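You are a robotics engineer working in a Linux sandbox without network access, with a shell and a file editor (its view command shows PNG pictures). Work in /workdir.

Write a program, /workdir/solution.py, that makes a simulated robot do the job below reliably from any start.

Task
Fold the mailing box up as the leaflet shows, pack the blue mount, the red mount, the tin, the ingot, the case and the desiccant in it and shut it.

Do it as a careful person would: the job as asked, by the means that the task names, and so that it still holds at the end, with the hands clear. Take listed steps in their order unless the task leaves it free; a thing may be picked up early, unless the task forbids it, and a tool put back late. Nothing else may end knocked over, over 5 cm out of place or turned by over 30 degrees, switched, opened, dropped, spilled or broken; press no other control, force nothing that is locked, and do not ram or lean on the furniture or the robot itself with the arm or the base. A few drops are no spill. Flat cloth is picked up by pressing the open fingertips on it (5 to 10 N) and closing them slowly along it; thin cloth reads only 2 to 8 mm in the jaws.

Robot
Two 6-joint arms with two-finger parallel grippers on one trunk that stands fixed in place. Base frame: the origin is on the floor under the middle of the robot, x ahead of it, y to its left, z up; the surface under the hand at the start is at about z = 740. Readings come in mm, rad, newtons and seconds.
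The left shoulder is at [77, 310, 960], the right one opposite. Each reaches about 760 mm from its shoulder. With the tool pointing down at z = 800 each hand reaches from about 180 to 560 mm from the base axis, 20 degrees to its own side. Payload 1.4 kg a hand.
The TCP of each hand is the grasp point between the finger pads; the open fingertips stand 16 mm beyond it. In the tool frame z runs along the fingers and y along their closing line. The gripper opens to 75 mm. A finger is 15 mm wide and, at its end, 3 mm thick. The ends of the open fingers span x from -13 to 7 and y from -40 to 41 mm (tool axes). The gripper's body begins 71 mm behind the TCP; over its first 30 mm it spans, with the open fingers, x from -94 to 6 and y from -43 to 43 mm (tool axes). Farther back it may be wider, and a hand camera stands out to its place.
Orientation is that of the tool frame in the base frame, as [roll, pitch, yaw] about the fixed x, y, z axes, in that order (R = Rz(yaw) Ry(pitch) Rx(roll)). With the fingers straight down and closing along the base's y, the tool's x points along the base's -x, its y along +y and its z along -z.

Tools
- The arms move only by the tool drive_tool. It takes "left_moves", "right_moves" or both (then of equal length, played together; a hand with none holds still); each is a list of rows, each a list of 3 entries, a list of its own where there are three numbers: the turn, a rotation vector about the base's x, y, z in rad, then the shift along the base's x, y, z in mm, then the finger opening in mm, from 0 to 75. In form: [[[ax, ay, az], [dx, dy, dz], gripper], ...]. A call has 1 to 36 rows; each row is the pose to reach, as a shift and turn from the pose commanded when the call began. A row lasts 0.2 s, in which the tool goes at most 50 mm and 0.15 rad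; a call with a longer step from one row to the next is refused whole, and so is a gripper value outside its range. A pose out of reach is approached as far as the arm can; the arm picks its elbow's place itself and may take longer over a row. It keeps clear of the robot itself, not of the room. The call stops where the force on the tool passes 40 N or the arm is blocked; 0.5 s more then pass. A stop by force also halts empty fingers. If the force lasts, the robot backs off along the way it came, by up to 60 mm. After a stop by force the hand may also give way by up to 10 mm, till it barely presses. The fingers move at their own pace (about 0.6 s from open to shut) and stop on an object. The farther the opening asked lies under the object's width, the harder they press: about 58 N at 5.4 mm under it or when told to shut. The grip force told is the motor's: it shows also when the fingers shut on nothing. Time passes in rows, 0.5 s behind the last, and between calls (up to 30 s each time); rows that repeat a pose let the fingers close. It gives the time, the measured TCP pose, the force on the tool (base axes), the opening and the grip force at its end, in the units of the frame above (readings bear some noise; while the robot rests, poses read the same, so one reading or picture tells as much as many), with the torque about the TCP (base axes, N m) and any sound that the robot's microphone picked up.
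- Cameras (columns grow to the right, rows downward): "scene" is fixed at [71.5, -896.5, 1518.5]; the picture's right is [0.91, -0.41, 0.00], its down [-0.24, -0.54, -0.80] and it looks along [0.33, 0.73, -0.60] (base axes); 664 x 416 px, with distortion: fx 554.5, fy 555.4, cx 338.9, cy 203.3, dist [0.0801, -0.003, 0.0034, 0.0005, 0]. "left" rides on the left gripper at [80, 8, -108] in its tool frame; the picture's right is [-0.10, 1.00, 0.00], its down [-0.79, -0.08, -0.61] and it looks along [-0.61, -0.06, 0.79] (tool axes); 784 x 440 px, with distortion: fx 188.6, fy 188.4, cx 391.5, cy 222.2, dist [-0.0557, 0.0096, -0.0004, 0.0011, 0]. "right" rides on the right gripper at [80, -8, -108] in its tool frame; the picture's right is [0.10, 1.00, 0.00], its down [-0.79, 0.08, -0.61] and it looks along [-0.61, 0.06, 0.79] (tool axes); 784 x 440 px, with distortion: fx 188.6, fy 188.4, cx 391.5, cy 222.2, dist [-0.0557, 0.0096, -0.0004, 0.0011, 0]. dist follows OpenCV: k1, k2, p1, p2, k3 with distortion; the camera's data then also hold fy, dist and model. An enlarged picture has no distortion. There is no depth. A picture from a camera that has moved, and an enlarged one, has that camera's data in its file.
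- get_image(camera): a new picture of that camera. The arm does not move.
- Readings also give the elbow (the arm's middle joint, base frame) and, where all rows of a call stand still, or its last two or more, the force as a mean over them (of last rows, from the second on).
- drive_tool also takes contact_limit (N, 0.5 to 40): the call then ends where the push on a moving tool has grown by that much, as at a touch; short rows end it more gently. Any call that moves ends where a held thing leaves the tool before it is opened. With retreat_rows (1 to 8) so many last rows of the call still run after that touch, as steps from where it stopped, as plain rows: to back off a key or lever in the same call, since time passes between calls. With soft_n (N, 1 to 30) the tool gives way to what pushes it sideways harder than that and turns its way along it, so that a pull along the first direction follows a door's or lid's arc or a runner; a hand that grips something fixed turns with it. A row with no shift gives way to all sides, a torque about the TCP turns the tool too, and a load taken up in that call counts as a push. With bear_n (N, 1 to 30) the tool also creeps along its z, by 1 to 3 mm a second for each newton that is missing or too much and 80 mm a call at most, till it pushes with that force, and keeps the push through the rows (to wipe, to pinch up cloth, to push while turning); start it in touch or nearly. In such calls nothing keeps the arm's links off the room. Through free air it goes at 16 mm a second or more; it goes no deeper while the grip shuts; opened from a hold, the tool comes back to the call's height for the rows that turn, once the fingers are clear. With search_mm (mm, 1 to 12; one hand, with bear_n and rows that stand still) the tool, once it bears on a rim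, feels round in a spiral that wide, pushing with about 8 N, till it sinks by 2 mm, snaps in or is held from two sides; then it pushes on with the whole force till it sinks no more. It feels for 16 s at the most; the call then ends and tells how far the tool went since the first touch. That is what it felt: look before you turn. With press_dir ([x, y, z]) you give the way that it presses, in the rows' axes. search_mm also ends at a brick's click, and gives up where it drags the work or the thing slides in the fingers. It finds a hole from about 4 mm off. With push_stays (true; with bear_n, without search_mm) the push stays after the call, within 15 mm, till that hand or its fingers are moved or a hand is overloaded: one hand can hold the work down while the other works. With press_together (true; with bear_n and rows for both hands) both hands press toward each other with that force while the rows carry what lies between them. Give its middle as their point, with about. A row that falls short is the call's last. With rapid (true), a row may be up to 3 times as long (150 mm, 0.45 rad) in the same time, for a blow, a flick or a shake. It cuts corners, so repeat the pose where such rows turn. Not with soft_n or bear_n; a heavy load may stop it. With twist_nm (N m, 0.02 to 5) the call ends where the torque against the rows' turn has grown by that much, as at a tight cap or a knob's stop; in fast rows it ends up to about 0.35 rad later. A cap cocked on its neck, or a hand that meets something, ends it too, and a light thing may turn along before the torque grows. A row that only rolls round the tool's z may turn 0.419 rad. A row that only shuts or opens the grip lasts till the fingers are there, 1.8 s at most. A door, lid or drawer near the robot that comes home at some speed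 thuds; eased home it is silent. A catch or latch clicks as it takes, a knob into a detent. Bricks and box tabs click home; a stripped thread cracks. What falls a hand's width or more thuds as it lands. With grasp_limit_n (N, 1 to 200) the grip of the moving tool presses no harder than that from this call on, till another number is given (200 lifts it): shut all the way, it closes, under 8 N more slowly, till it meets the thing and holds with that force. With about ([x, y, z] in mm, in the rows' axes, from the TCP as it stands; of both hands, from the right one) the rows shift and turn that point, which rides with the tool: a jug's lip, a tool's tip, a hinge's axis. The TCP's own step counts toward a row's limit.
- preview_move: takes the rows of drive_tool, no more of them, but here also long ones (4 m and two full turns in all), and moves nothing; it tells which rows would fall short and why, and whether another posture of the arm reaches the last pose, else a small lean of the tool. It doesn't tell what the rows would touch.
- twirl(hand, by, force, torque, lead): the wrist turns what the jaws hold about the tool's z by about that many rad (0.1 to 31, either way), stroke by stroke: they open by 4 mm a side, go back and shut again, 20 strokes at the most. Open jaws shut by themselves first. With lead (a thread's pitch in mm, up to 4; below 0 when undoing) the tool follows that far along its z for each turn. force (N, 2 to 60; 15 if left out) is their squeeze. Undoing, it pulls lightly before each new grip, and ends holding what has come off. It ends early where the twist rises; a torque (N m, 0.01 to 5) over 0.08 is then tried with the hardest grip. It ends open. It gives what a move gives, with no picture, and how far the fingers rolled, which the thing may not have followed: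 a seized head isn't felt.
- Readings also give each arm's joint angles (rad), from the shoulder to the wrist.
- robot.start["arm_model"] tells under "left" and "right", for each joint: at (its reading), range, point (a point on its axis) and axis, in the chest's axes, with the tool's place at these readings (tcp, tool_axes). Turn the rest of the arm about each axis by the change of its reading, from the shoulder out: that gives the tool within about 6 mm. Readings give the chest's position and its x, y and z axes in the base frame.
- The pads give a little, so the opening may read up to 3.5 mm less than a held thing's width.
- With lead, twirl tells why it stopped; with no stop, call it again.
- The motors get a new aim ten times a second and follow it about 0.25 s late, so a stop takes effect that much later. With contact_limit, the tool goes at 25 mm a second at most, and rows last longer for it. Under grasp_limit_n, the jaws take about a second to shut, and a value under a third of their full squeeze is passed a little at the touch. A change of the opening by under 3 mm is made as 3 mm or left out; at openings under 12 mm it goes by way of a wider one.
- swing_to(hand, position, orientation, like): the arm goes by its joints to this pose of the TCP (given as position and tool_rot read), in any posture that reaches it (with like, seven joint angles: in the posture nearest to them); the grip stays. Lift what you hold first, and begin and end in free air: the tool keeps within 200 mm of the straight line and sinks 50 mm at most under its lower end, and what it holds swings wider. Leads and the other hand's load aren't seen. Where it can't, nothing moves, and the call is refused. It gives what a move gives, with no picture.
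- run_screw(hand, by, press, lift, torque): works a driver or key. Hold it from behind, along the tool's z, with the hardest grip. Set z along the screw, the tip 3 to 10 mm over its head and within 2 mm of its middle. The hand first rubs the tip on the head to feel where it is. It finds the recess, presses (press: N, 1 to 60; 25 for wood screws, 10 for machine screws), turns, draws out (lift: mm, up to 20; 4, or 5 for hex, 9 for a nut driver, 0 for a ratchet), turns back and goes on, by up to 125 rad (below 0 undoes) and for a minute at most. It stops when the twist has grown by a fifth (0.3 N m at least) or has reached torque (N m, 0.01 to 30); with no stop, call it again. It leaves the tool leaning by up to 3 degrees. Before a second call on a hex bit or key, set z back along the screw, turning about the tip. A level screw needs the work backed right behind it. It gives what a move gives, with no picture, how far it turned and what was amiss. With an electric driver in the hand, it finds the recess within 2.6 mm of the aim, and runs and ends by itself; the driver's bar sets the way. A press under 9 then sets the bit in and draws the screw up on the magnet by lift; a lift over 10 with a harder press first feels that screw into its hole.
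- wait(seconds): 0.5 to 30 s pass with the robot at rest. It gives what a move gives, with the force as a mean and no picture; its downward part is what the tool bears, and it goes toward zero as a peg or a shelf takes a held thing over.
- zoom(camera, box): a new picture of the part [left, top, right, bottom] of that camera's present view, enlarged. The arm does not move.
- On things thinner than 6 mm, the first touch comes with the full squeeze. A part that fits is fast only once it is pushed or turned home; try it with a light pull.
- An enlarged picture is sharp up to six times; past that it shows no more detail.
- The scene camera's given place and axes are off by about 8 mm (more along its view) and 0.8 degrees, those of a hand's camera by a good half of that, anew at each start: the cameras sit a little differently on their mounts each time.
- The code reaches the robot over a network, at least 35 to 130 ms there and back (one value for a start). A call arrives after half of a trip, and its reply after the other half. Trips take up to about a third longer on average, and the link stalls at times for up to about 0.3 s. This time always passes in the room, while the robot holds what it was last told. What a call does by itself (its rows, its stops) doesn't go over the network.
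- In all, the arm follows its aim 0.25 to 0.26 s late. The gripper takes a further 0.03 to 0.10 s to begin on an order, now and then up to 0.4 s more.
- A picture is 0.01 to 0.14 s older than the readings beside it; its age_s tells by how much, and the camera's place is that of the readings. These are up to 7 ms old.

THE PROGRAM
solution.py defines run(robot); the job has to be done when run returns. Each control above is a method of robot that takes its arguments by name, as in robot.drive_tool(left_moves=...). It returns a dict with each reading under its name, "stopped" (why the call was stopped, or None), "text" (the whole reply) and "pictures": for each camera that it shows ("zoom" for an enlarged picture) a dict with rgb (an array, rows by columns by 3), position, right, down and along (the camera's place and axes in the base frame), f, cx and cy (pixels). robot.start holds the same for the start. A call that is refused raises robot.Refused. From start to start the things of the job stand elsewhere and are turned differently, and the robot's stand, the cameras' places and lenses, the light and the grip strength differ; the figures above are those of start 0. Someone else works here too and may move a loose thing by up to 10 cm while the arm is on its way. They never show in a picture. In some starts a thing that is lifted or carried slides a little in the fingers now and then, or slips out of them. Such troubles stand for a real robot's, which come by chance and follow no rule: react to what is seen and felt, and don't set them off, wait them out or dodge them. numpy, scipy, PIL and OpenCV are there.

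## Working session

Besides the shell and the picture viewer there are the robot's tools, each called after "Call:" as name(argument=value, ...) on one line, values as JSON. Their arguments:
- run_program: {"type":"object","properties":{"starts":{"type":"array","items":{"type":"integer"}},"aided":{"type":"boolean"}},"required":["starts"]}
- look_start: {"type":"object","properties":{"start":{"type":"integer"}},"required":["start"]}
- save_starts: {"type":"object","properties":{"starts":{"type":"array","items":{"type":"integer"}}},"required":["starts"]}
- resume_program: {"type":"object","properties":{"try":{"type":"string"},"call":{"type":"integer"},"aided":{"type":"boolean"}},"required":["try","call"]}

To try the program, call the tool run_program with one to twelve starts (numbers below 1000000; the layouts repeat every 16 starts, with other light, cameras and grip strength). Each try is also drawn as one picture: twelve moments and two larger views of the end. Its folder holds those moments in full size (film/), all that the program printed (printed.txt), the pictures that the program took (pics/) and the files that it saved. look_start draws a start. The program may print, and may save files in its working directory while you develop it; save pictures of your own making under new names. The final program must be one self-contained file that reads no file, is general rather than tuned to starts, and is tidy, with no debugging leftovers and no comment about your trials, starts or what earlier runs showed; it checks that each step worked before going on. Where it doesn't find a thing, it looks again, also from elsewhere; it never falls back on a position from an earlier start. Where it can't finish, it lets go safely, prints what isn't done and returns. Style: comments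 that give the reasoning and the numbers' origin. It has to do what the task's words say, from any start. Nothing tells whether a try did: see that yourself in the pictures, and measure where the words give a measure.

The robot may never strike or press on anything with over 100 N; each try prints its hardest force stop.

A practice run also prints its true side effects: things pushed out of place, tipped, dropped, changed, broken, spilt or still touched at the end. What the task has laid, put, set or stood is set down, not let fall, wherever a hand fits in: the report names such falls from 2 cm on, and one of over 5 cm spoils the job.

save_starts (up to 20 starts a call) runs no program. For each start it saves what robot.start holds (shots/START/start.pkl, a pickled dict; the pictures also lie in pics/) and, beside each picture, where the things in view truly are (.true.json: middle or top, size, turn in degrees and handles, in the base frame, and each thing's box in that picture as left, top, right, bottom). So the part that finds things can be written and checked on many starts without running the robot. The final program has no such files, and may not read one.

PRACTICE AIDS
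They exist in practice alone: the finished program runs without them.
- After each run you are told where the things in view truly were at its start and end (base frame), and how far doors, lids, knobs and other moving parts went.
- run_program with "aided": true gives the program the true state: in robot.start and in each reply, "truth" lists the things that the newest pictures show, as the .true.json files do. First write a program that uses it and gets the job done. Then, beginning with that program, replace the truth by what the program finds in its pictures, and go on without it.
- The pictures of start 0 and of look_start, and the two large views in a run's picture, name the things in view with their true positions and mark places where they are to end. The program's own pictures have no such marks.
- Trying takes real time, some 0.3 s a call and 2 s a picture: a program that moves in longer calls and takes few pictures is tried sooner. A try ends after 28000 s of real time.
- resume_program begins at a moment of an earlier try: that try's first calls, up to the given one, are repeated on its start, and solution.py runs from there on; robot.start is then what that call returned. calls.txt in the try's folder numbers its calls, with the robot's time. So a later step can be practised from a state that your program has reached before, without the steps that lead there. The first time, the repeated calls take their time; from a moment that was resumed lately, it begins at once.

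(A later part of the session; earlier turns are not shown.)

```bash
cd /workdir && cat src/b_box.py src/c_sight.py src/d_things.py
```

```text
# ---------------------------------------------------------------- the box

# The box frame lies on the table under the middle of the box's floor. Its y ("v") runs from the
# front wall to the lid, its x ("u") from the side near the robot to the far one. The outlines
# are those of the flat blank, measured in pictures. A hinge's angle is 0 when it is flat.
CARD = 3.0


class Panel:
    def __init__(self, parent, hinge, out, outline, span):
        self.parent, self.span = parent, span  # span: the angles that its hinge can have
        self.hinge = np.array([*hinge, CARD / 2])
        self.out = np.array([*out, 0.0])  # from the hinge across the panel
        self.axis = np.cross(self.out, Z)
        self.along = np.abs(self.axis)
        corners = np.array(outline, float)
        if cv2.contourArea(corners.astype(np.float32), True) < 0:
            corners = corners[::-1]
        self.corners = corners
        self.length = ((corners - hinge) @ out).max()
        hull = cv2.convexHull(corners.astype(np.float32))[:, 0].astype(float)
        sides = unit(np.roll(hull, -1, 0) - hull)
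        self.walls = np.c_[sides[:, 1], -sides[:, 0]]
        self.limits = (self.walls * hull).sum(1)

    def covers(self, points, margin=0.0):
        return (points[..., :2] @ self.walls.T < self.limits + margin).all(-1)


def make_panels():
    def both(half):
        return half + [(-u, v) for u, v in reversed(half)]

    tabs = [(93.8, -141.3), (91.3, -184), (70, -184), (69, -187), (37, -187), (36, -184)]
    ear = [(100.3, 83.3), (143, 83.3), (143, 119), (133.7, 140), (100.3, 140)]
    wing = [(92.5, 139.5), (104.5, 146.5), (121, 163.5), (132.7, 184.5), (132.7, 275.5), (92.5, 290.5)]
    side = [(96.5, -83.3), (145, -83.3), (145, 83.3), (96.5, 83.3)]
    panels = {
        'floor': Panel(None, (0, 0), (0, 1), both([(96.5, -86.6), (96.5, 86.6)]), (0, 0)),
        'front wall': Panel('floor', (0, -86.6), (0, -1), both([(97.5, -86.6), (97.5, -134.7)]), (-2, 100)),
        'wall top': Panel('front wall', (0, -134.7), (0, -1), both([(93.8, -134.7), (93.8, -141.3)]), (-10, 100)),
        'inner wall': Panel('wall top', (0, -141.3), (0, -1), both(tabs), (-20, 110)),
        'back wall': Panel('floor', (0, 86.6), (0, 1), both([(97.5, 86.6), (97.5, 134.3)]), (-2, 100)),
        'lid': Panel('back wall', (0, 134.3), (0, 1), both([(92.5, 134.3), (92.5, 297.6)]), (-30, 100)),
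        'flap': Panel('lid', (0, 297.6), (0, 1), both([(88, 297.6), (76.6, 337)]), (-2, 120)),
    }
    for name, s in (('near', -1), ('far', 1)):
        panels[name + ' side'] = Panel('floor', (s * 96.5, 0), (s, 0), [(s * u, v) for u, v in side], (-2, 115))
        panels[name + ' wing'] = Panel('lid', (s * 92.5, 215), (s, 0), [(s * u, v) for u, v in wing], (-2, 115))
        for end, t in (('front', -1), ('back', 1)):
            panels[f'{name} {end} ear'] = Panel(name + ' side', (s * 121, t * 83.3), (0, t),
                                                [(s * u, t * v) for u, v in ear], (-12, 120))
    return panels


PANELS = make_panels()
NAMES = list(PANELS)
HINGES = NAMES[1:]


def lineage(name):
    return [] if name == 'floor' else [name] + lineage(PANELS[name].parent)


def folded(name, angles):
    """Takes a panel's points from the flat blank to where they are in the box frame."""
    M = np.eye(4)
    for link in lineage(name):
        M = about(PANELS[link].hinge, turn(PANELS[link].axis, angles.get(link, 0.0))) @ M
    return M


def rim_points():
    """Points along all outlines: place, outward direction, panel, and whether the edge is cut."""
    rows = []
    for index, (name, panel) in enumerate(PANELS.items()):
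        for a, b in zip(panel.corners, np.roll(panel.corners, -1, 0)):
            length = np.linalg.norm(b - a)
            way = (b - a) / length
            out = np.array([way[1], -way[0]])
            for t in np.linspace(3, length - 3, int(length / 5)) if length > 10 else []:
                point = a + t * way
                joined = any(other.covers(point + out) for other in PANELS.values() if other is not panel)
                rows.append([*point, 0, *out, 0, index, not joined])
    rows = np.array(rows)
    return rows[:, :3], rows[:, 3:6], rows[:, 6].astype(int), rows[:, 7] > 0


RIM, RIM_OUT, RIM_PANEL, RIM_CUT = rim_points()
MOVED_BY = np.array([[hinge in lineage(name) for hinge in HINGES] for name in NAMES])


class Box:
    """What is known of the box: its pose and the angle of each hinge."""

    def __init__(self, pose, angles=None):
        self.pose = pose
        self.angles = dict(angles) if angles else dict.fromkeys(HINGES, 0.0)

    @property
    def place(self):
        return np.array([*self.pose[:2, 3], heading(self.pose[:3, 0])])

    def frames(self):
        frames = {'floor': self.pose}
        for name in HINGES:
            panel = PANELS[name]
            frames[name] = frames[panel.parent] @ about(panel.hinge, turn(panel.axis, self.angles[name]))
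        return np.array([frames[name] for name in NAMES])

    def corners(self):
        return np.vstack([apply(M, np.c_[panel.corners, np.full(len(panel.corners), CARD / 2)])
                          for M, panel in zip(self.frames(), PANELS.values())])

    def hits(self, eye, points, frames=None):
        """For each panel, at which share of the way from the eye to each point it is crossed."""
        shares = []
        for M, panel in zip(self.frames() if frames is None else frames, PANELS.values()):
            a = (eye - M[:3, 3]) @ M[:3, :3]
            d = (points - eye) @ M[:3, :3]
            share = (CARD / 2 - a[2]) / (d[:, 2] + 1e-9)
            shares.append(np.where((share > 0) & panel.covers(a + share[:, None] * d, 0.7), share, np.inf))
        return np.array(shares)

    def edges(self, eye, chosen=slice(None)):
        """The rim points where an eye sees the white face end in a brown cut or in the table.

        Gives their places, outward directions, directions along the edge and panels.
        """
        frames, panel, cut = self.frames(), RIM_PANEL[chosen], RIM_CUT[chosen]
        R, p = frames[panel, :3, :3], frames[panel, :3, 3]
        points = np.einsum('nij,nj->ni', R, RIM[chosen]) + p
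        out, normal = np.einsum('nij,nj->ni', R, RIM_OUT[chosen]), R[:, :, 2]
        sight = unit(eye - points)
        facing = (sight * normal).sum(1)
        points = points + CARD * normal * (facing > 0)[:, None]
        own = np.arange(len(NAMES))[:, None] == panel
        hidden = (np.where(own, np.inf, self.hits(eye, points - 2 * out, frames)) < 0.985).any(0)
        beyond = self.hits(eye, points + 4 * out, frames).min(0)
        brown = cut & ((sight * out).sum(1) > 0.3) & (beyond > 0.985)
        seen = ~hidden & (np.abs(facing) > 0.2) & (brown | np.isinf(beyond))
        return points[seen], out[seen], np.cross(normal, out)[seen], panel[seen]
# ---------------------------------------------------------------- seeing

def grid(xs, ys, z):
    return np.stack(np.meshgrid(xs, ys, [z], indexing='ij'), -1)[:, :, 0]


class View:
    """A picture with the pose of its camera."""

    def __init__(self, picture, pose):
        self.pose = pose
        self.focal = np.array([picture['f'], picture.get('fy', picture['f'])])
        self.centre = np.array([picture['cx'], picture['cy']])
        self.lens = picture.get('dist', np.zeros(5))
        self.rgb = cv2.GaussianBlur(picture['rgb'].astype(np.float32), (0, 0), 0.7)
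        red, green, blue = np.moveaxis(self.rgb, 2, 0)
        # The light's colour differs, so the wood sets the scale: of what is seen of the table's
        # middle, it is the part with the least blue.
        colours = self.sample(self.rgb, grid(np.arange(340, 560, 5), np.arange(-270, 520, 5), TABLE))
        colours = colours[colours[..., 0] > 45]
        self.wood = np.array([150.0, 113, 82])
        if len(colours) > 200:
            blueness = colours[:, 2] / colours[:, 0]
            self.wood = np.median(colours[blueness < 1.22 * np.percentile(blueness, 12)], 0)
        # Paleness is 0 on wood and on cut edges, and about 1 on well lit card.
        self.pale = (blue - self.wood[2] / self.wood[0] * red) / (0.45 * self.wood[0])
        # The hands are dark and grey; edges near them don't count.
        dark = ((self.rgb.max(2) < 0.48 * self.wood[0]) & (self.pale > 0.3 * red / self.wood[0])
                & (np.maximum(green, blue) < 1.4 * red + 6)).astype(np.uint8)
        self.dark = cv2.dilate(cv2.morphologyEx(dark, cv2.MORPH_OPEN, np.ones((5, 5))), np.ones((7, 7)))
        # 1 where it looks like card, -1 where like wood, else 0.
        self.card = np.clip(self.pale / (red + 8) * self.wood[0] * 4 - 1.2, -1, 1) * (self.dark == 0)

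    def project(self, points):
        """Pixels of points, and whether they are in the picture."""
        local = (points - self.pose[:3, 3]) @ self.pose[:3, :3]
        depth = np.maximum(local[..., 2], 1.0)
        x, y = local[..., 0] / depth, local[..., 1] / depth
        k1, k2, p1, p2, k3 = self.lens
        r2 = np.minimum(x * x + y * y, 25)
        gain = 1 + r2 * (k1 + r2 * (k2 + r2 * k3))
        pixels = self.centre + self.focal * np.stack([x * gain + 2 * p1 * x * y + p2 * (r2 + 2 * x * x),
                                                      y * gain + 2 * p2 * x * y + p1 * (r2 + 2 * y * y)], -1)
        inside = (pixels > 3).all(-1) & (pixels < np.array(self.rgb.shape[1::-1]) - 4).all(-1)
        return pixels, inside & (local[..., 2] > 20) & (r2 < 5)

    def sample(self, image, points):
        """The values of an image at points of the room; 0 outside the picture."""
        pixels, inside = self.project(points)
        column, row = np.moveaxis(np.where(inside[..., None], pixels + 0.5, 0).astype(int), -1, 0)
        return (image[row, column].T * inside.T).T

    def plan(self, points):
        """The colours at a grid of points of the room, and where they can be seen."""
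        pixels, inside = self.project(points)
        pixels = pixels.astype(np.float32)
        clear = cv2.remap(self.dark, pixels, None, cv2.INTER_NEAREST) == 0
        return cv2.remap(self.rgb, pixels, None, cv2.INTER_LINEAR), inside & clear

    def steps(self, points, out, along, reach):
        """Looks across each edge for the step from pale to brown, up to `reach` pixels off.

        Gives each edge's pixel and outward direction, the step's offset and height, and whether
        the place can be seen at all.
        """
        pixels, inside = self.project(points)
        way = self.project(points + along)[0] - pixels
        across = unit(np.c_[way[:, 1], -way[:, 0]] + 1e-9)
        across *= np.sign(((self.project(points + out)[0] - pixels) * across).sum(1))[:, None]
        offsets = np.arange(-reach - 1.5, reach + 1.6, 0.5)
        line = (pixels[:, None] + offsets[:, None] * across[:, None]).astype(np.float32)
        pale = cv2.remap(self.pale, line[..., 0], line[..., 1], cv2.INTER_LINEAR, borderMode=cv2.BORDER_REPLICATE)
        clear = cv2.remap(self.dark, line[..., 0], line[..., 1], cv2.INTER_NEAREST)[:, 2:-2] == 0
        drop, offsets = (pale[:, :-4] - pale[:, 4:]) * clear, offsets[2:-2]
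        best = 1 + (drop * (1 - 0.5 * (offsets / (reach + 1)) ** 2))[:, 1:-1].argmax(1)
        a, b, c = (drop[np.arange(len(best)), best + i] for i in (-1, 0, 1))
        peak = offsets[best] + 0.25 * np.clip((a - c) / np.minimum(a - 2 * b + c, -1e-6), -1, 1)
        return pixels, across, peak, b, inside & clear[:, len(offsets) // 2]


STEP = 0.1  # the least drop of paleness over two pixels that counts as an edge


def evidence(views, box, chosen=slice(None), reach=1.5):
    """How many rim points lie on an edge of the pictures, and how many should."""
    found = expected = 0
    for view in views:
        points, out, along, _ = box.edges(view.pose[:3, 3], chosen)
        if len(points):
            *_, height, visible = view.steps(points, out, along, reach)
            found += np.clip(height[visible] / STEP - 0.5, 0, 1).sum()
            expected += visible.sum()
    return found, expected


def refine(views, box, doubt, camera_doubt, reaches, chosen=slice(None)):
    """Moves the box, its hinges and the cameras till the rim points lie on the pictures' edges.

    `doubt` is the standard deviation of x, y, yaw and each hinge, `camera_doubt` that of a
    camera's turn and shift. Gives the covariance of these and of each camera's six numbers.
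    """
    first = 3 + len(HINGES)
    prior = np.r_[doubt, np.tile(np.repeat(camera_doubt, 3), len(views))] ** -2.0
    moved = np.zeros(len(prior))
    for reach in reaches:
        frames, rows, misses = box.frames()[1:], [np.zeros((0, len(prior)))], [[]]
        pivots = np.array([apply(M, PANELS[name].hinge) for M, name in zip(frames, HINGES)])
        axes = np.array([M[:3, :3] @ PANELS[name].axis for M, name in zip(frames, HINGES)])
        for i, view in enumerate(views):
            eye, R = view.pose[:3, 3], view.pose[:3, :3]
            points, out, along, panel = box.edges(eye, chosen)
            if not len(points):
                continue
            pixels, across, offset, height, visible = view.steps(points, out, along, reach)
            # How many pixels an edge moves outward when its point moves by 1 mm along each axis.
            slope = np.column_stack([((view.project(points + 0.1 * axis)[0] - pixels) * across).sum(1) * 10
                                     for axis in (X, Y, Z)])
            J = np.zeros((len(points), len(prior)))
            J[:, :2] = slope[:, :2]
            J[:, 2] = np.radians((np.cross(Z, points - box.pose[:3, 3]) * slope).sum(1))
            swings = np.cross(axes, points[:, None] - pivots)
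            J[:, 3:first] = np.radians((swings * slope[:, None]).sum(2)) * MOVED_BY[panel]
            J[:, first + 6 * i:first + 6 * i + 6] = -np.c_[np.radians(np.cross(points - eye, slope) @ R), slope @ R]
            rows.append(J[visible & (height > STEP)])
            misses.append(offset[visible & (height > STEP)])
        J, miss, step = np.vstack(rows), np.concatenate(misses), np.zeros(len(prior))
        # Neighbouring points err alike, so each counts as if it were good to 1 pixel only.
        for scale in np.geomspace(reach, max(0.5, reach / 5), 5):
            weight = 1 / (1 + ((miss - J @ step) / scale) ** 2)
            knowledge = (J.T * weight) @ J + np.diag(prior)
            step = np.linalg.solve(knowledge, (J.T * weight) @ miss - prior * moved)
        moved += step
        box.pose = on_table(*(box.place + step[:3]))
        for name, change in zip(HINGES, step[3:first]):
            box.angles[name] = np.clip(box.angles[name] + change, *PANELS[name].span)
        for view, six in zip(views, step[first:].reshape(-1, 6)):
            view.pose = view.pose @ nudge(six)
    return np.linalg.inv(knowledge)


def search(views, box, reach, swing, mm, degrees, chosen=slice(None)):
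    """Tries poses round the present one for that with most card inside its rim and wood outside."""
    shifts = np.array(list(itertools.product(np.arange(-reach, reach + 1, mm), repeat=2)))
    yaws = np.arange(-swing, swing + 0.1, degrees)
    score = np.zeros((len(yaws), len(shifts)))
    for view in views:
        eye = view.pose[:3, 3]
        points, out, _, _ = box.edges(eye, np.arange(len(RIM))[chosen][::3])
        sight = unit(points - eye)
        out = unit(out - sight * (out * sight).sum(1)[:, None])
        free = np.isinf(box.hits(eye, points + 1.2 * mm * out).min(0))
        for sign in (-1, 1):
            spots = (points + sign * 1.2 * mm * out)[free]
            for i, yaw in enumerate(yaws):
                turned = apply(about(box.pose[:3, 3], turn(Z, yaw)), spots)
                score[i] -= sign * view.sample(view.card, turned + np.c_[shifts, 0 * shifts[:, 0]][:, None]).sum(1)
    i, j = np.unravel_index(score.argmax(), score.shape)
    box.pose = on_table(*(box.place + [*shifts[j], yaws[i]]))
# ---------------------------------------------------------------- the things on the table

def ramp(value, zero, one):
    return np.clip((value - zero) / (one - zero), 0, 1)


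def likeness(view, rgb, colour):
    """How much pixels look like a colour, from 0 to 1.

    Colours are taken relative to the wood, which frees them of the light's. Glare and labels
    only draw a colour toward grey, so its hue round the grey point is what tells it.
    """
    red, green, blue = np.moveaxis(np.log((rgb + 6) / (view.wood + 6)), -1, 0)
    a, b = red - green, blue - green
    hue, strength = np.degrees(np.arctan2(b - 0.23, a + 0.23)), np.hypot(a + 0.23, b - 0.23)
    if colour == 'wood':
        return ramp(np.hypot(a, b), 0.19, 0.12)
    if colour == 'silver':
        return ramp(strength, 0.19, 0.11) * ramp(green, -0.2, 0.1)
    if colour == 'copper':  # nearly the wood's hue, but redder; its sides are dark
        return ramp(a, 0.05, 0.12) * ramp(np.abs(hue + 37), 20, 15) * ramp(red, -0.45, -0.2)
    middle, width, least = {'blue': (115, 45, 0.15), 'green': (222, 32, 0.15), 'yellow': (283, 18, 0.45),
                            'red': (354, 15, 0.2)}[colour]
    return ramp(np.abs(wrap(hue - middle)), width, 0.7 * width) * ramp(strength, least, least + 0.12)


CELL = 3.0  # of the table's map, which covers what the hands can reach
MAP_X, MAP_Y = np.arange(100, 820, CELL), np.arange(-600, 620, CELL)


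def chart(views, colour, height):
    """A map of a colour at a height over the table, and where any view shows it."""
    points = grid(MAP_X, MAP_Y, TABLE + height)
    total = weights = 1e-9
    for view in views:
        rgb, seen = view.plan(points)
        steep = unit(view.pose[:3, 3] - points)[..., 2]
        weight = seen * ramp(steep, 0.35, 0.9)  # flat views mix tops and sides
        total, weights = total + weight * likeness(view, rgb, colour), weights + weight
    return np.where(weights > 0.05, total / weights, 0), weights > 0.05


def disc(radius):
    return cv2.getStructuringElement(cv2.MORPH_ELLIPSE, (2 * int(radius / CELL) + 1,) * 2)


class Item:
    """One of the things to pack. Its pose lies on its underside, x along its length."""

    def __init__(self, name, colour, size, slot):
        self.name, self.colour, self.slot = name, colour, slot
        self.length, self.width, self.height = size
        self.round = self.length == self.width
        self.pose = None
        self.packed = False

    def outline(self):
        """Points round the top and their outward directions."""
        if self.round:
            out = np.array([[cos(a), sin(a)] for a in range(0, 360, 10)])
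            return out * self.length / 2, out
        half, spots = np.array([self.length, self.width]) / 2, np.linspace(-0.85, 0.85, 9)
        out = np.repeat([[1, 0], [0, 1], [-1, 0], [0, -1]], 9, axis=0)
        return (out + out[:, ::-1] * np.tile(spots, 4)[:, None]) * half, out

    def distance(self, points, pose=None):
        """How far points of the room are from the item."""
        local = apply(inv(self.pose if pose is None else pose), points)
        if self.round:
            side = np.hypot(local[..., 0], local[..., 1]) - self.length / 2
        else:
            side = np.maximum(np.abs(local[..., 0]) - self.length / 2, np.abs(local[..., 1]) - self.width / 2)
        return np.maximum(side, local[..., 2] - self.height)

    def spots(self, views, allowed):
        """The three likeliest places on the map: patches of its colour with none of it round them."""
        image, seen = chart(views, self.colour, self.height)
        radius = (self.length + self.width) / 4

        def share(size):
            return [cv2.filter2D(layer.astype(np.float32), -1, disc(size)) for layer in (image, seen)]

        (inside, inside_seen), near, far = share(radius), share(radius + 7), share(radius + 19)
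        score = (inside / np.maximum(inside_seen, 0.6 * disc(radius).sum())
                 - (far[0] - near[0]) / (far[1] - near[1] + 10)) * allowed
        for _ in range(3):
            i, j = np.unravel_index(score.argmax(), score.shape)
            if score[i, j] < 0.15:
                return
            yield MAP_X[i], MAP_Y[j]
            score[max(i - 12, 0):i + 13, max(j - 12, 0):j + 13] = 0

    def match(self, views, x, y, floor=0.0):
        """The pose near x, y at which the outline of the top lies best on edges, and how well."""
        span, tries = np.arange(-50.0, 51), np.array(list(itertools.product(range(-12, 13), repeat=2)))
        yaws = [0] if self.round else np.arange(0, 180, 4)
        points, out = self.outline()
        score, count = np.zeros((2, len(yaws), len(tries)))
        for view in views:
            rgb, seen = view.plan(grid(x + span, y + span, TABLE + floor + self.height))
            if seen[25:-25, 25:-25].mean() < 0.6:
                continue
            colour, own = np.sqrt(rgb / view.wood), likeness(view, rgb, self.colour)
            for k, yaw in enumerate(yaws):
                inner, outer = (tuple(np.moveaxis(np.rint((points + d * out) @ turn(Z, yaw)[:2, :2].T)
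                                                  .astype(int) + tries[:, None] + 50, -1, 0)) for d in (-2.5, 2.5))
                contrast = np.tanh(np.linalg.norm(colour[inner] - colour[outer], axis=-1) / 0.2)
                valid = seen[inner] & seen[outer]
                score[k] += (valid * contrast * (0.5 + 0.5 * own[inner])).sum(1)
                count[k] += valid.sum(1)
        score /= np.maximum(count, max(0.8 * count.max(), 30))
        k, j = np.unravel_index(score.argmax(), score.shape)
        return shift(0, 0, floor) @ on_table(*(tries[j] + [x, y]), yaws[k]), score[k, j]

    def find(self, views, allowed):
        """Takes the pose from the views, if they show the item."""
        for x, y in self.spots(views, allowed):
            pose, quality = self.match(views, x, y)
            if quality > 0.5:
                self.pose = pose
                return True
        return False


def make_items():
    """In the order of packing: colour, size, and the slot's u, v and turn in the box."""
    return [Item('blue mount', 'blue', (40, 40, 18), (52, 44, 0)),
            Item('red mount', 'red', (40, 40, 18), (0, 44, 0)),
            Item('tin', 'silver', (48, 48, 20), (-52, 42, 0)),
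            Item('ingot', 'copper', (50, 28, 17), (52, -26, 90)),
            Item('case', 'green', (56, 36, 19), (3, -24, 90)),
            Item('desiccant', 'yellow', (38, 38, 22), (-50, -28, 0))]
```

```bash
cd /workdir && cat src/e_job.py src/f_carry.py
```

```text
# ---------------------------------------------------------------- what the robot knows

# Fingertip x, y and height over the table, camera side, lean and lean side. The poses turn all
# joints widely, keep the blank in view and stay clear of the leaflet and of the robot itself.
GAUGING = {
    'left': [(370, 170, 200, 180, 0, 0), (310, 320, 80, 250, 50, 60), (290, 310, 90, 250, 45, 60),
             (360, 160, 160, 90, 40, 240), (380, 140, 180, 80, 40, 240), (440, 390, 90, 140, 50, 150),
             (360, 260, 90, 120, 50, 120), (440, 410, 160, 160, 45, 120), (310, 300, 180, 220, 50, 150),
             (370, 120, 80, 230, 35, 210), (440, 50, 80, 250, 50, 210), (380, 30, 160, 200, 0, 120)],
    'right': [(320, 50, 160, 160, 25, 150), (320, 60, 170, 220, 40, 180), (440, 50, 170, 210, 25, 180),
              (400, -20, 160, 270, 45, 300), (320, -50, 120, 270, 50, 300), (350, -70, 90, 240, 50, 240),
              (400, -80, 90, 170, 55, 240), (390, -10, 90, 110, 50, 270), (300, 60, 140, 130, 45, 240),
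              (360, -100, 100, 120, 45, 300), (310, -100, 90, 150, 45, 330)]}
RESTS = {'left': (330, 450, 210, 190, 0, 0), 'right': (330, -300, 210, 180, 0, 0)}
FINGER_ENDS = np.array([[4.6, -39.6, 16], [4.6, 39.6, 16]])  # the corners that a hand's camera sees topmost


def stance(x, y, height, *orientation):
    return put(upright(*orientation), (x, y, TABLE + height))


class Job:
    """The robot and what it has seen."""

    def __init__(self, robot):
        self.rig = Rig(robot)
        self.left, self.right = self.rig.left, self.rig.right
        self.box = Box(on_table(420, 170))  # the middle of the search for it
        self.items = make_items()
        self.table = None  # the table's top on the map
        self.far = self.leaflet_end = None  # x of the leaflet's foot, and y of its right end
        self.forks = 0  # counts them, so that no two in a row are alike
        self.offset = 0.0  # along x, of all places at which the box is worked on

    def view(self, arm, pose=None):
        if pose is not None:
            self.travel(arm, pose)
            self.rig.wait(0.5)
        return View(self.rig.call('get_image', camera=arm.name)['pictures'][arm.name], arm.eye())

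    def lifted(self, pose):
        """A pose of the base frame, raised if need be till the fingertips clear the box."""
        return shift(0, 0, max(0, self.box.corners()[:, 2].max() + 28 - apply(pose, TIP)[2])) @ pose

    def rise(self, arm):
        here = arm.pose(arm.aim)
        if gap(here, self.lifted(here))[0] > 8:
            self.rig.move(arm, inv(self.rig.frame) @ self.lifted(here), slack=70)

    def travel(self, arm, pose, opening=None):
        """Goes over the box to a pose of the base frame."""
        self.rise(arm)
        if arm.unsure:
            self.rig.recover(arm)
        self.rig.swing(arm, self.lifted(pose), opening)
        if gap(pose, self.lifted(pose))[0] > 1:
            self.rig.move(arm, inv(self.rig.frame) @ pose, mm=22)

    def approach(self, arm, pose, opening):
        self.travel(arm, self.rig.frame @ pose, opening)

    def let_go(self):
        """Frees whatever the hands hold or press, and draws them back along the fingers and up."""
        for arm in (self.right, self.left):
            if apply(arm.pose(), TIP)[2] < self.box.corners()[:, 2].max() + 20:
                with contextlib.suppress(Failed):
                    self.rig.move(arm, self.rig.where(arm), mm=15)
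                    self.rig.grip(arm, min(arm.width + 16, 75), grasp_limit_n=200)
                    self.rig.move(arm, self.rig.where(arm) @ shift(0, 0, -45), mm=15)
                with contextlib.suppress(Failed):
                    self.rise(arm)

    def rest(self, arm):
        pose = stance(*RESTS[arm.name])
        if gap(arm.pose(), pose)[0] > 25:
            self.travel(arm, pose, 75)

    def spot(self, x, y, yaw=0.0):
        return on_table(x + self.offset, y, yaw)

    def settle(self, pose):
        self.box.pose = self.rig.frame = pose

    def look(self, *hinges, arm=None, wide=False):
        """Measures the box anew. The named hinges may have moved far since it was last seen.

        In one view two angles of a panel can look alike, so each is seen from over both sides.
        """
        views, arm = [], arm or self.left
        spots = [(-70, 20, 0, 0), (125, 20, 0, 13)]  # u, v, the camera's turn and the lean
        if arm is self.right:
            spots = [(-70, -10, 160, 10), (50, -10, 160, 15)]
        elif wide or {'front wall', 'back wall'} & set(hinges):  # also from over the lid
            spots += [(-40, 170, 80, 0), (125, 250, 0, 13)]
        for dv, side in ((0, 90), (-60, 130), (50, 110)):
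            side += np.clip(self.box.place[2], -30, 30)
            try:
                self.rest(self.right if arm is self.left else self.left)
                for u, v, more, lean in spots:
                    x, y, _ = apply(self.box.pose, (u, v + dv, 0))
                    x, back = np.clip(x, 310, min(self.far - 75, 505)), 160 if arm is self.left else 240
                    views.append(self.view(arm, self.lifted(stance(x, y, 125, side + more, lean, back))))
            except Failed:
                self.let_go()
                continue
            if track(views, self.box, hinges):
                self.settle(self.box.pose)
                return views
        raise Failed('the box is not to be made out')


def scan(views, box, name):
    """Sets a hinge to the angle at which the views show most of the edges that they should."""
    def score(angle):
        box.angles[name] = angle
        found, seen = evidence(views, box, reach=2)
        return found - 0.5 * seen - 0.05 * abs(angle - expected)

    panel, expected = PANELS[name], box.angles[name]
    lever = ((RIM[MOVED_BY[RIM_PANEL, HINGES.index(name)]] - panel.hinge) @ panel.out).max()
    merit, box.angles[name] = max((score(angle), angle) for angle in np.arange(*panel.span, np.degrees(2.8 / lever)))
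    return merit


def track(views, box, hinges):
    """Fits the box to the views, and tells whether they bear the result out."""
    poses, named = [view.pose for view in views], np.isin(HINGES, hinges)
    steady = ~MOVED_BY[RIM_PANEL][:, named].any(1)
    for ranges in ((36, 8, 4, 2), (120, 42, 10, 6)):
        trial = Box(box.pose, box.angles)
        for view, pose in zip(views, poses):
            view.pose = pose
        search(views, trial, *ranges, steady)
        refine(views, trial, np.r_[20, 20, 10, np.full(len(HINGES), 0.01)], (0.01, 0.01), (10, 7, 5, 3), steady)
        for name in hinges:
            scan(views, trial, name)
        refine(views, trial, np.r_[20, 20, 10, np.where(named, 10, 0.7)], (0.15, 0.8), (4, 3, 2, 2))
        found, seen = evidence(views, trial)
        if found > 80 and found > 0.75 * seen:
            box.pose, box.angles = trial.pose, trial.angles
            return True
    return False


def finger_pixels(views, mount):
    """Where the ends of the open fingers are in a hand's pictures."""
    bright = np.percentile([view.rgb[150:270, :, 0] for view in views], 75, axis=0).astype(np.float32)
    views[0].pose, pixels = mount, []
    for column, row in views[0].project(FINGER_ENDS)[0].astype(int):
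        patch = cv2.resize(bright[row - 172:row - 128, column - 22:column + 22], None, fx=4, fy=4)
        rows, columns = np.nonzero(patch <= (np.percentile(patch, 3) + np.median(patch[:30])) / 2)
        top = np.array([columns[rows < rows.min() + 8].mean(), rows.min()])
        pixels.append((top + 0.5) / 4 - 22.5 + (column, row))
    return np.array(pixels)


def fit_arm(arm, box, sightings, box_doubt, rounds, fingers=None):
    """Fits the arm's errors to camera poses measured against the blank; gives each one's miss."""
    def misses(x):
        blank = on_table(*x[22:])
        rows = [white @ nudge_of(inv(blank @ pose) @ arm.eye(q, x[:22])) for q, pose, white, _ in sightings]
        if fingers is not None:
            view = sightings[0][3]
            view.pose = arm.mount @ nudge(x[16:22])
            rows.append(np.r_[(view.project(FINGER_ENDS)[0] - fingers).ravel() / 0.6, 0, 0])
        return np.array(rows)

    x, usual = np.r_[arm.errors, box.place], np.r_[USUAL_ERRORS, box.place]
    prior = np.r_[ERROR_SPREAD, [box_doubt] * 3] ** -2.0
    for _ in range(rounds):
        miss, step = misses(x), np.zeros(25)
        J = np.stack([(misses(x + 0.01 * e) - miss) * 100 for e in np.eye(25)], -1)
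        for scale in (np.inf, 12, 6, 4):
            weight = 1 / (1 + ((miss + J @ step) ** 2).sum(1) / scale ** 2)
            step = -np.linalg.solve(np.einsum('n,nij,nik->jk', weight, J, J) + np.diag(prior),
                                    np.einsum('n,nij,ni->j', weight, J, miss) + prior * (x - usual))
        x = x + step
    arm.errors, box.pose = x[:22], on_table(*x[22:])
    return np.linalg.norm(misses(x), axis=1)[:len(sightings)]


def sight_blank(view, box, lost):
    """The camera's pose in the frame of the flat blank and its weighting, if the blank is seen."""
    blank = Box(box.pose)
    search([view], blank, *((176, 180, 16, 7.5) if lost else (48, 10, 8, 2.5)))
    if lost:
        box.pose = blank.pose
    spread = refine([view], blank, np.full(3 + len(HINGES), 0.01), (5, 30), (24, 18, 12, 8, 5, 3, 2, 2))
    found, seen = evidence([view], blank)
    if found > 110 and found > 0.8 * seen:
        # The arm does not come to rest twice alike: that adds about 0.08 degrees and 0.5 mm.
        spread = 0.5 * spread[-6:, -6:] + np.diag(np.repeat([0.08, 0.5], 3) ** 2)
        return inv(blank.pose) @ view.pose, np.linalg.inv(np.linalg.cholesky(spread))
    return None


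def gauge_arm(job, arm):
    """Measures an arm's errors against the flat blank. The left arm also fixes where that lies."""
    sightings, box_doubt = [], 50 if arm is job.left else 0.01
    for pose in GAUGING[arm.name]:
        view = job.view(arm, stance(*pose))
        seen = sight_blank(view, job.box, lost=arm is job.left and not sightings)
        if seen:
            sightings.append((arm.joints, *seen, view))
            fit_arm(arm, job.box, sightings, box_doubt, 1)
    job.rest(arm)
    if len(sightings) < 7:
        return None
    views = [sighting[3] for sighting in sightings]
    good = fit_arm(arm, job.box, sightings, box_doubt, 2, finger_pixels(views, arm.mount)) < 7
    for q, _, _, view in sightings:
        view.pose = arm.eye(q)
    return views if good.sum() >= max(7, len(good) - 2) else None


def gauge(job):
    """Finds the blank, the errors of both arms, and how much room the table has."""
    job.rest(job.right)
    for _ in range(3):
        views = gauge_arm(job, job.left)
        more = views and gauge_arm(job, job.right)
        if more:
            measure_room(job, views + more)
            before = job.box.place
            job.look()
            if np.abs(job.box.place - before).max() < 7:  # else it was moved meanwhile
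                return
    raise Failed('the blank was not seen well enough to gauge the arms')


def measure_room(job, views):
    """The table's near edge and the leaflet's foot bound the strip in which the box is folded."""
    wood, _ = chart(views, 'wood', 0)
    local = apply(inv(job.box.pose), grid(MAP_X, MAP_Y, TABLE))
    blank = np.any([panel.covers(local, 6) for panel in PANELS.values()], axis=0)
    strip = (MAP_Y > -200) & (MAP_Y < 450)
    top = cv2.medianBlur(((wood > 0.5) | blank).astype(np.uint8), 5)
    top = cv2.morphologyEx(top, cv2.MORPH_CLOSE, disc(36))[:, strip] > 0  # closes over the things
    middle = np.searchsorted(MAP_X, 420)
    near = np.percentile(MAP_X[top.argmax(0)], 70)
    ends = np.where(top[middle:].all(0), MAP_X[-1], MAP_X[middle + top[middle:].argmin(0)])
    job.far = np.percentile(ends[MAP_Y[strip] > 50], 15)
    # The places are laid out for a strip that holds at least x from 335 to 545.
    job.offset = np.clip(max(near - 335, 0) + min(job.far - 545, 0), -40, 40)
    job.near = near
    job.leaflet_end = MAP_Y[strip][np.argmax(ends < job.far + 80)] - 15
# ---------------------------------------------------------------- moving the things

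SURVEY = [(320, -400, 190, 100, 0, 0), (470, -400, 190, 100, 10, 180), (470, -220, 190, 260, 10, 190),
          (320, -220, 190, 260, 0, 0), (320, -20, 190, 270, 0, 0), (460, -20, 190, 270, 15, 215)]
GRIP_HEIGHT = 6.0  # of the fingertips over the underside of what they hold


def hand_points():
    """Points on the shut fingers and on the rest of the hand, and which way each moves on opening."""
    def block(low, high, step):
        return np.array(list(itertools.product(*[np.linspace(a, b, int((b - a) / step) + 2)
                                                 for a, b in zip(low, high)])))

    one = np.vstack([block((np.interp(-z, [-16, 5, 35, 62], [-7, -22, -45, -88]), 0, z),
                           (6, np.interp(-z, [-16, -3, 3, 15, 30, 50], [3, 6, 8, 12, 18, 26]), z + 0.1), 12)[::2]
                     for z in np.linspace(16, -66, 12)])
    body = np.vstack([block((-96, -44, -95), (8, 44, -71), 22), block((72, -21, -135), (100, 21, -100), 22),
                      block((-74, -30, -200), (-14, 30, -110), 35)])
    return np.vstack([one, one * (1, -1, 1), body]), np.r_[np.ones(len(one)), -np.ones(len(one)), np.zeros(len(body))]


HAND, HAND_SIDE = hand_points()


def room(job, tool, opening, item):
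    """How near the hand at this pose comes to anything but the item, in mm."""
    points = apply(tool, HAND + np.outer(HAND_SIDE, Y) * opening / 2)
    x, y, z = points.T
    gaps = [z[HAND[:, 2] < -25].min() - TABLE - 8, np.maximum(x - 190, z - 905)[z > 830].min(initial=99),
            np.maximum(job.far + 0.2 * (z - TABLE) - x, job.leaflet_end - y).min() - 15]
    gaps += [other.distance(points).min() for other in job.items if other is not item]
    for M, panel in zip(job.box.frames()[1:], list(PANELS.values())[1:]):
        local = apply(inv(M), points)
        outside = (local[:, :2] @ panel.walls.T - panel.limits).max(1)
        gaps.append(np.maximum(outside, np.abs(local[:, 2] - CARD / 2) - CARD / 2).min())
    return min(gaps)


def survey(job):
    """Finds the six things and the table's top."""
    views = [job.view(job.right, stance(*pose)) for pose in SURVEY]
    wood, _ = chart(views, 'wood', 0)
    if job.table is None:
        top = cv2.morphologyEx((wood > 0.5).astype(np.uint8), cv2.MORPH_OPEN, disc(9))
        job.table = cv2.morphologyEx(top, cv2.MORPH_CLOSE, disc(70)) > 0
    missing = [item for item in reversed(sorted(job.items, key=lambda item: item.colour != 'silver'))
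               if not item.packed and not item.find(views, possible(job, item))]
    if missing:
        views += [job.view(job.right, stance(x + 30, y + 70, 150, 180, lean, side))
                  for x, y, _, _, lean, side in SURVEY]
        for item in missing:
            if not item.find(views, possible(job, item)):
                raise Failed(f'the {item.name} is not to be found')


def possible(job, item):
    """Where on the map an item can be. Only the tin can be mixed up, with card and with labels."""
    if item.colour != 'silver':
        return cv2.dilate(job.table.astype(np.uint8), disc(30)) > 0
    points = grid(MAP_X, MAP_Y, TABLE)
    local = apply(inv(job.box.pose), points)
    others = [other.distance(points) > 12 for other in job.items if other is not item and other.pose is not None]
    flat = [panel.covers(local, 10) for name, panel in PANELS.items()
            if all(abs(job.box.angles[link]) < 45 for link in lineage(name))]
    return job.table & np.all(others, axis=0) & ~np.any(flat, axis=0)


def holds(job, item, grasp, poses, opening):
    """Of the item's poses, that at which the right hand is best off: its merit and the pose."""
    arm, best = job.right, (-np.inf, None)
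    for pose in poses:
        tool = pose @ grasp
        twist = abs(wrap(heading(tool[:3, 0] * (1, 1, 0)) - heading(arm.points[0] - tool[:3, 3])))
        merit = min(room(job, tool, opening, item), 9) - twist / 60 if twist < 115 else -np.inf
        if merit > best[0]:
            q, miss = arm.solve(tool)
            if max(miss, arm.solve(shift(0, 0, 65) @ tool, q)[1] - 4) < 1.5 and arm.margin(q) > 3:
                best = (merit, pose)
    return best


def alike(item, pose):
    return [pose @ rigid(turn(Z, angle)) for angle in range(0, 360, 15 if item.round else 180)]


def plan_grasp(job, item, goals):
    """The best way to bring an item to one of the goals: merit, grasp, width, start and goal."""
    best = (-np.inf,)
    ways = [(0, item.width)] if item.round else [(0, item.width), (90, item.length)]
    for (across, width), lean in itertools.product(ways, (0, 10, 20, 30, 40, 48, -10, -20, -30, -40, -50)):
        if best[0] > 18 - abs(lean) / 8:
            continue
        grasp = put(upright(across, lean, across), (0, 0, GRIP_HEIGHT + 6 * sin(abs(lean))), (-2, 0, 14))
        first, start = holds(job, item, grasp, alike(item, item.pose), min(width + 20, 75))
        if first + 9 - abs(lean) / 8 > best[0]:
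            second, goal = holds(job, item, grasp, goals, width + 8)
            merit = first + second - abs(lean) / 8 - 3 * max(0, 4 - min(first, second))
            if merit > best[0]:
                best = (merit, grasp, width, start, goal)
    return best


def spy(job, item, tool):
    """Looks for the item again from over a grasp, and tells whether it is still there."""
    before = item.pose
    views = [job.view(job.right, shift(0, 0, 75) @ tool @ shift(-25, 0, 0))]
    pose, quality = item.match(views, *before[:2, 3])
    if quality > 0.55 and np.linalg.norm(pose[:3, 3] - before[:3, 3]) < 8:
        item.pose = pose
        return item.round or abs(wrap(heading(pose[:3, 0]) - heading(before[:3, 0]), 180)) < 13
    job.rig.swing(job.right, shift(0, 0, 130) @ tool)
    survey(job)
    if np.linalg.norm(item.pose[:3, 3] - before[:3, 3]) > 4:
        return False
    item.pose = before
    job.travel(job.right, shift(0, 0, 75) @ tool)
    return True


def transfer(job, item, goals):
    """Takes an item to one of the goals with the right hand, and tells whether it got there."""
    rig, arm = job.rig, job.right
    merit, *plan = plan_grasp(job, item, goals)
    if not plan:
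        raise Failed(f'the {item.name} is out of reach')
    grasp, width, start, goal = plan
    rig.grip(arm, 75, 0)
    if not spy(job, item, start @ grasp):
        return False
    start = min(alike(item, item.pose), key=lambda pose: gap(pose, start)[1])
    frame, rig.frame = rig.frame, np.eye(4)
    take, leave = start @ grasp, goal @ grasp
    try:
        rig.move(arm, shift(0, 0, 35) @ take, min(width + 20, 75))
        rig.move(arm, take, mm=12)
        rig.grip(arm, 0, 3, grasp_limit_n=30)
        if abs(arm.width - width) > 6:
            raise Failed(f'the {item.name} is not in the fingers')
        # It is carried low, so that it would not fall far; it is only raised to pass the box.
        walls = job.box.corners()[:, 2].max() > TABLE + 20
        height = 62 if walls and start[1, 3] > job.box.pose[1, 3] - 160 else 34
        rig.move(arm, shift(0, 0, height) @ take, mm=15)
        if walls and goal[1, 3] > job.box.pose[1, 3] - 90:
            ahead = shift(0, job.box.pose[1, 3] - 140 - goal[1, 3], 0) @ leave
            rig.swing(arm, shift(0, 0, height) @ ahead)
            rig.move(arm, [shift(0, 0, 61) @ ahead, shift(0, 0, 59) @ leave], mm=25)
        else:
            rig.swing(arm, shift(0, 0, height) @ leave)
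        rig.move(arm, shift(0, 0, 26) @ leave, mm=20)
        rig.steer(arm, shift(0, 0, 24) @ leave)
        rig.move(arm, shift(0, 0, -2) @ leave, mm=10)
        done = abs(arm.width - width) < 6
        item.pose = goal
    except Failed:
        done = False
    rig.grip(arm, min(width + (8 if done else 20), 75), 1, grasp_limit_n=200)
    rig.move(arm, shift(0, 0, max(0, TABLE + 85 - rig.tip(arm)[2])) @ arm.pose(), mm=25, slack=70)
    rig.frame = frame
    return done


def in_the_way(job, points, sweep):
    """Whether things at these points would be met by the blank or by the hands that fold it."""
    x, y = points[..., 0] - job.offset, points[..., 1]
    met = (y > -140) & (x > 250) & (x < 555)
    for pose in sweep:
        local = apply(inv(pose), points)
        met |= (np.abs(local[..., 0]) < 180) & (local[..., 1] > -175) | (np.abs(local[..., 0]) < 130) & (local[..., 1] > -225)
    return met


def parking(job, item, barred):
    """Free places for an item, the handiest first."""
    points = grid(MAP_X, MAP_Y, TABLE)
    edge = cv2.distanceTransform(job.table.astype(np.uint8), cv2.DIST_L2, 5) * CELL
    space = np.min([other.distance(points) for other in job.items if other is not item], axis=0)
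    reach = np.linalg.norm((points - job.right.points[0])[..., :2], axis=-1)
    cost = (np.maximum(reach - 440, 0) + 3 * np.maximum(260 - reach, 0) + 6 * np.maximum(70 - space, 0)
            + 0.15 * np.linalg.norm(points - item.pose[:3, 3], axis=-1) + 3 * np.maximum(60 - edge, 0))
    cost[barred | (edge < 40) | (space < 42) | (points[..., 0] < 270)] = np.inf
    for _ in range(4):
        i, j = np.unravel_index(cost.argmin(), cost.shape)
        if np.isfinite(cost[i, j]):
            facing = heading(points[i, j] - job.right.points[0])
            yield alike(item, on_table(MAP_X[i], MAP_Y[j], facing)) + alike(item, on_table(MAP_X[i], MAP_Y[j], facing + 90)) * (not item.round)
        cost[max(i - 10, 0):i + 11, max(j - 10, 0):j + 11] = np.inf


def clear_way(job):
    """Sets aside what lies where the box is to be folded."""
    job.rest(job.left)
    survey(job)
    drawn = shift(*lack(job)) @ job.box.pose
    sweep = [between(drawn, job.spot(370, 187), t, np.zeros(3)) for t in np.linspace(0, 1, 6)]
    sweep += [job.box.pose, job.spot(385, 160, 27)]
    barred = cv2.dilate(in_the_way(job, grid(MAP_X, MAP_Y, TABLE), sweep).astype(np.uint8), disc(12)) > 0
    for _ in range(16):
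        blocking = [item for item in job.items if in_the_way(job, item.pose[:3, 3], sweep)]
        if not blocking:
            job.rest(job.right)
            return
        choices = [(plan_grasp(job, item, goals)[0], item, goals) for item in blocking
                   for goals in itertools.islice(parking(job, item, barred), 2)]
        if not choices:
            break
        _, item, goals = max(choices, key=lambda choice: choice[0])
        if not transfer(job, item, goals):
            survey(job)
    raise Failed('no room could be made for folding')
```

```bash
cd /workdir && cat src/g_fold.py src/z_run.py
```

```text
# ---------------------------------------------------------------- ways to handle card

def spring_back(top):
    """The angle that a crease keeps when it has been held at `top` for 5 s; measured."""
    return (top - 13) / 1.5


def pinch(name, along, out, slant, flip):
    """The tool on the flat blank with a panel between its fingers, which come from its free edge.

    `along` and `out` place the fingertips from the hinge's middle. `slant` turns the tool in the
    panel's plane, and `flip` (1 or -1) tells to which side the camera stands.
    """
    panel = PANELS[name]
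    way = -(cos(slant) * panel.out + sin(slant) * panel.along)
    return put(pointing(way, flip * np.cross(Z, way)), panel.hinge + along * panel.along + out * panel.out)


def repeat(job, what, hinges, done, act, tries=4):
    """Acts and looks till a step is done."""
    for _ in range(tries):
        if done():
            return
        try:
            act()
        except Failed:
            job.let_go()
            job.look(*hinges, wide=True)
        else:
            job.look(*hinges)
    if not done():
        raise Failed(what)


def drag(job, way):
    """Shifts the flat blank under a lightly pressed fingertip. It can't be turned like that."""
    rig, arm, start = job.rig, job.left, job.box.pose
    middle, goal = apply(start, (0, 0, CARD)), shift(*way) @ start
    leans = [put(upright(180, lean, 180), middle) for lean in (0, 10, 20, 30)]
    press = inv(start) @ next((pose for pose in leans if arm.solve(shift(0, 0, 60) @ pose)[1] < 1), leans[-1])
    job.approach(arm, shift(0, 0, 15) @ press, 0)
    rig.move(arm, [press, press], push=[None, -6 * Z], mm=6)
    pull = 2.5 * unit(way @ start[:3, :3])  # against the friction of card on wood
    rig.move(arm, inv(start) @ goal @ press, push=pull - 6 * Z, mm=12)
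    rig.move(arm, shift(0, 0, 30) @ rig.where(arm), mm=15)
    job.settle(goal)


def bring(job, goal, mm, degrees):
    """Sees to it that the box is near a pose; it is carried there by a side that is up."""
    def there():
        far, angle = gap(job.box.pose, goal)
        return far < mm and np.degrees(angle) < degrees

    def act():
        if job.box.angles['near side'] > 60:
            held = grab(job, 'near side', -10, 24, 0, 1)
        elif gap(job.box.pose, goal)[0] > mm:
            return drag(job, goal[:3, 3] - job.box.pose[:3, 3])
        else:
            held = grab(job, 'far side', 10, 24, -20, -1)
        carry(job, held, goal)
        release(job, job.left, held)

    repeat(job, 'the box could not be brought to its place', [], there, act, 5)


def carry(job, held, goal):
    """Moves the box over the table by the panel that the left hand holds at the pose `held`."""
    job.rig.move(job.left, [held, inv(job.box.pose) @ goal @ held], mm=15, rad=0.06)
    job.settle(goal)


def clamp(job, arm, poses, opening=0):
    """Shuts the fingers on a panel. Card reads about 1.4 mm, nothing reads 0."""
    job.rig.move(arm, poses, opening, rest=3)
    if arm.width < 0.5:
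        raise Failed('no card is in the fingers')


def release(job, arm, pose):
    job.rig.move(arm, pose, 25, rest=1)
    job.rig.move(arm, pose @ shift(0, 0, -50))


def fork(job, name, flip):
    """Bends up a panel that lies too flat to be pinched.

    The outer finger slides over the table against the panel's edge. The inner one comes down on
    the card inside the crease, and its friction bears the squeeze. The hand then leans about
    the inner finger, and the outer one takes the edge up with it.
    """
    rig, arm, panel = job.rig, job.left, PANELS[name]
    angle = max(job.box.angles[name], 0)
    job.forks += 1
    first, along = ((-4.2, 10), (-3.5, 0), (-5, 18))[job.forks % 3]
    first, top = (first, 22) if angle < 7 else (-1, 27)
    edge = panel.hinge + along * panel.along + panel.length * cos(angle) * panel.out - CARD / 2 * Z
    outer, inner = finger(-flip * 37.5), finger(flip * 37.5)

    def tool(lean, place, point):
        return put((folded(name, {name: 90 + lean}) @ pinch(name, 0, 0, 0, flip))[:3, :3], place, point)

    job.approach(arm, tool(-8, edge + 7 * panel.out + (15 + panel.length * sin(angle)) * Z, outer), 75)
    way = [tool(-8, edge + out * panel.out, outer) for out in (7, 7, -6)]
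    rig.move(arm, way, push=[None, -3 * Z, -3 * Z - panel.out], point=outer, mm=8)
    pivot = rig.tip(arm, outer) * (1, 1, 0) - 75 * panel.out + CARD * Z
    force = -21 * Z - 7 * panel.out
    rig.move(arm, [tool(first - 1, pivot, inner), tool(first, pivot, inner)], push=[force / 5, force], point=inner,
             mm=10, rad=0.04)
    rig.grip(arm, panel.length * cos(angle) - 6, 0, grasp_limit_n=13)
    width = arm.width
    inner = finger(flip * width / 2)
    pivot += (75 - width) / 2 * panel.out
    rig.move(arm, tool(top, pivot, inner), push=-18 * Z - 2.5 * panel.out, point=inner, rad=0.08)
    job.w = (width, arm.width, first, along)
    rig.wait(3)
    job.box.angles[name] = angle + 14
    job.w += (arm.width,)
    inner = finger(flip * arm.width / 2)
    pivot = rig.tip(arm, inner) * (1, 1, 0) + CARD * Z
    rig.move(arm, tool(top, pivot + 4 * Z, inner), [arm.width + 6], point=inner, mm=25, grasp_limit_n=200)
    rig.move(arm, [tool(top / 2, pivot + height * Z, inner) for height in (15, 60)], 75)


def scoop(job, name, along, slant, flip):
    """Pinches a half raised panel from above: the closing outer finger stands it upright.

    Gives how far from the hinge the fingertips hold it.
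    """
    rig, arm, panel = job.rig, job.left, PANELS[name]
    angle, low = job.box.angles[name], 7.5 * sin(abs(slant))
    reach, rise = panel.length * cos(angle), panel.length * sin(angle) - CARD / 2
    tool = folded(name, {name: 90}) @ pinch(name, along, 0, slant, flip)

    def at(out, height):
        return shift(*(out * panel.out + (height + low - CARD / 2) * Z)) @ tool

    job.approach(arm, at(reach / 2, rise + 20), reach + 16)
    rig.move(arm, at(reach / 2, CARD), push=-2 * Z, mm=12)
    # The hand rises as it shuts, so that the panel's edge stays at one height on the finger.
    widths = [share * reach for share in (1, 0.75, 0.5, 0.3)]
    edges = [panel.length * unit(np.array([width, rise])) for width in widths]
    way = [at(out - width / 2, height - rise + 0.5) for (out, height), width in zip(edges, widths)]
    clamp(job, arm, way + [at(8, edges[-1][1] - rise + 3.5)] * 2, widths + [0, 0])
    return rig.tip(arm)[2] - CARD / 2


def grab(job, name, along, out, slant, flip):
    """Pinches a panel that stands more or less upright; gives the tool's pose."""
    held = folded(name, {name: min(90, job.box.angles[name] + 4)}) @ pinch(name, along, out, slant, flip)
    job.approach(job.left, held @ shift(0, 0, -55), 30)
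    job.rig.move(job.left, held, mm=20)
    clamp(job, job.left, held)
    return held


def stand_up(job, side, along, slant, flip, lean_at, end_at):
    """One move toward raising a side, as its present angle allows.

    It is leant far inward at the box pose `lean_at`, since it springs back by 60 degrees.
    """
    rig, arm, name = job.rig, job.left, side + ' side'
    if job.box.angles[name] < 29:
        fork(job, name, flip)
        return
    if job.box.angles[name] < 58:
        out = scoop(job, name, along, slant, flip)
    else:
        out = PANELS[name].length - 26
        grab(job, name, along, out, slant, flip)

    def at(angle):
        return folded(name, {name: angle}) @ pinch(name, along, out, slant, flip)

    top = 149
    carry(job, at(90), lean_at)
    rig.move(arm, [at(a) for a in np.linspace(90, top, 5)], push=-2 * Z, rad=0.08)
    rig.wait(6)
    rest = spring_back(top)
    # The ears slide off the walls' edges meanwhile, and stay bent outward a little.
    job.box.angles.update({name: rest, side + ' front ear': -9, side + ' back ear': -9})
    rig.move(arm, [at(a) for a in np.linspace(top, rest + 6, 5)[1:]], push=-Z, rad=0.1)
    carry(job, at(rest + 6), end_at)
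    release(job, arm, at(rest + 6))


def hold(job, arm, place, R, force):
    """Holds the box down with the shut fingers of one hand."""
    pose = put(R, (*place, CARD))
    job.approach(arm, shift(0, 0, 15) @ pose, 0)
    job.rig.move(arm, [pose, pose], push=[-2 * Z, -force * Z], mm=8)


def unhold(job, arm):
    job.rig.move(arm, shift(0, 0, 30) @ job.rig.where(arm), mm=20)


def bend(job, name, grip, first, top, angles=None):
    """Pinches a panel that stands free and turns it about its crease to `top`.

    Where the wrist can't lie along the panel, the fingers come at the angle `first`, and turn the
    panel that far as they shut. `angles` are those that other hinges are to have meanwhile.
    """
    rig, arm, now = job.rig, job.left, job.box.angles[name]

    def at(angle):
        return folded(name, {**job.box.angles, **(angles or {}), name: angle}) @ pinch(name, *grip)

    first = max(now, first)
    over = shift(*0.7 * (apply(at(now), TIP) - apply(at(first), TIP))) @ at(first)
    job.approach(arm, over @ shift(0, 0, -50), 40)
    rig.move(arm, over, mm=20)
    clamp(job, arm, at(first))
    rig.move(arm, [at(a) for a in np.linspace(first, top, 9)[1:]], rad=0.12)
    rig.wait(5)
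    job.box.angles[name] = rest = spring_back(top)
    rig.move(arm, [at(a) for a in np.linspace(top, max(rest, first), 4)[1:]], rad=0.13)
    release(job, arm, at(max(rest, first)))


def turn_ear(job, side, end):
    """Turns an ear inward from above. The wrist's roll does not reach a straight front ear."""
    s, flip, first = 1 if side == 'far' else -1, *((1, 20) if end == 'front' else (-1, 0))
    stand = {side + ' side': min(86, job.box.angles[side + ' side'] + 4)}
    bend(job, f'{side} {end} ear', (5 * s, 42, 90 * s, flip), first, 147, stand)


def tip_tray(job, wall, held, top):
    """Creases the front or back wall by tipping the tray over it, held by a side."""
    job.rig.move(job.left, [tipped(wall, a) @ held for a in np.linspace(0, top, 7)], push=-2 * Z, rad=0.08)
    job.rig.wait(4)
    job.rig.move(job.left, [tipped(wall, a) @ held for a in np.linspace(top, 0, 6)[1:]], rad=0.1)


def tipped(wall, angle):
    """The box's tray, tipped up about the hinge of its front or back wall."""
    return inv(folded(wall, {wall: angle}))
# ---------------------------------------------------------------- the job

STEPS = [gauge, clear_way, fold_far_side, fold_near_side, fold_front_ears, crease_front_wall,
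         fold_front_wall, fold_back_ears, fold_back_wall, fold_wings, fold_flap, pack, shut]


def do(job, step):
    """Each step goes by what it sees, so it can be begun anew where it has given up."""
    try:
        step(job)
    except Failed:
        job.let_go()
        step(job)


def run(robot):
    job = Job(robot)
    for i, step in enumerate(STEPS):
        try:
            do(job, step)
        except Failed as trouble:
            job.let_go()
            undone = ', '.join(step.__name__.replace('_', ' ') for step in STEPS[i:])
            print(f'Stopped, since {trouble}. Not done: {undone}.')
            break
    else:
        print('The box is folded, packed and shut.')
    for arm in (job.right, job.left):
        with contextlib.suppress(Failed):
            job.rest(arm)
```

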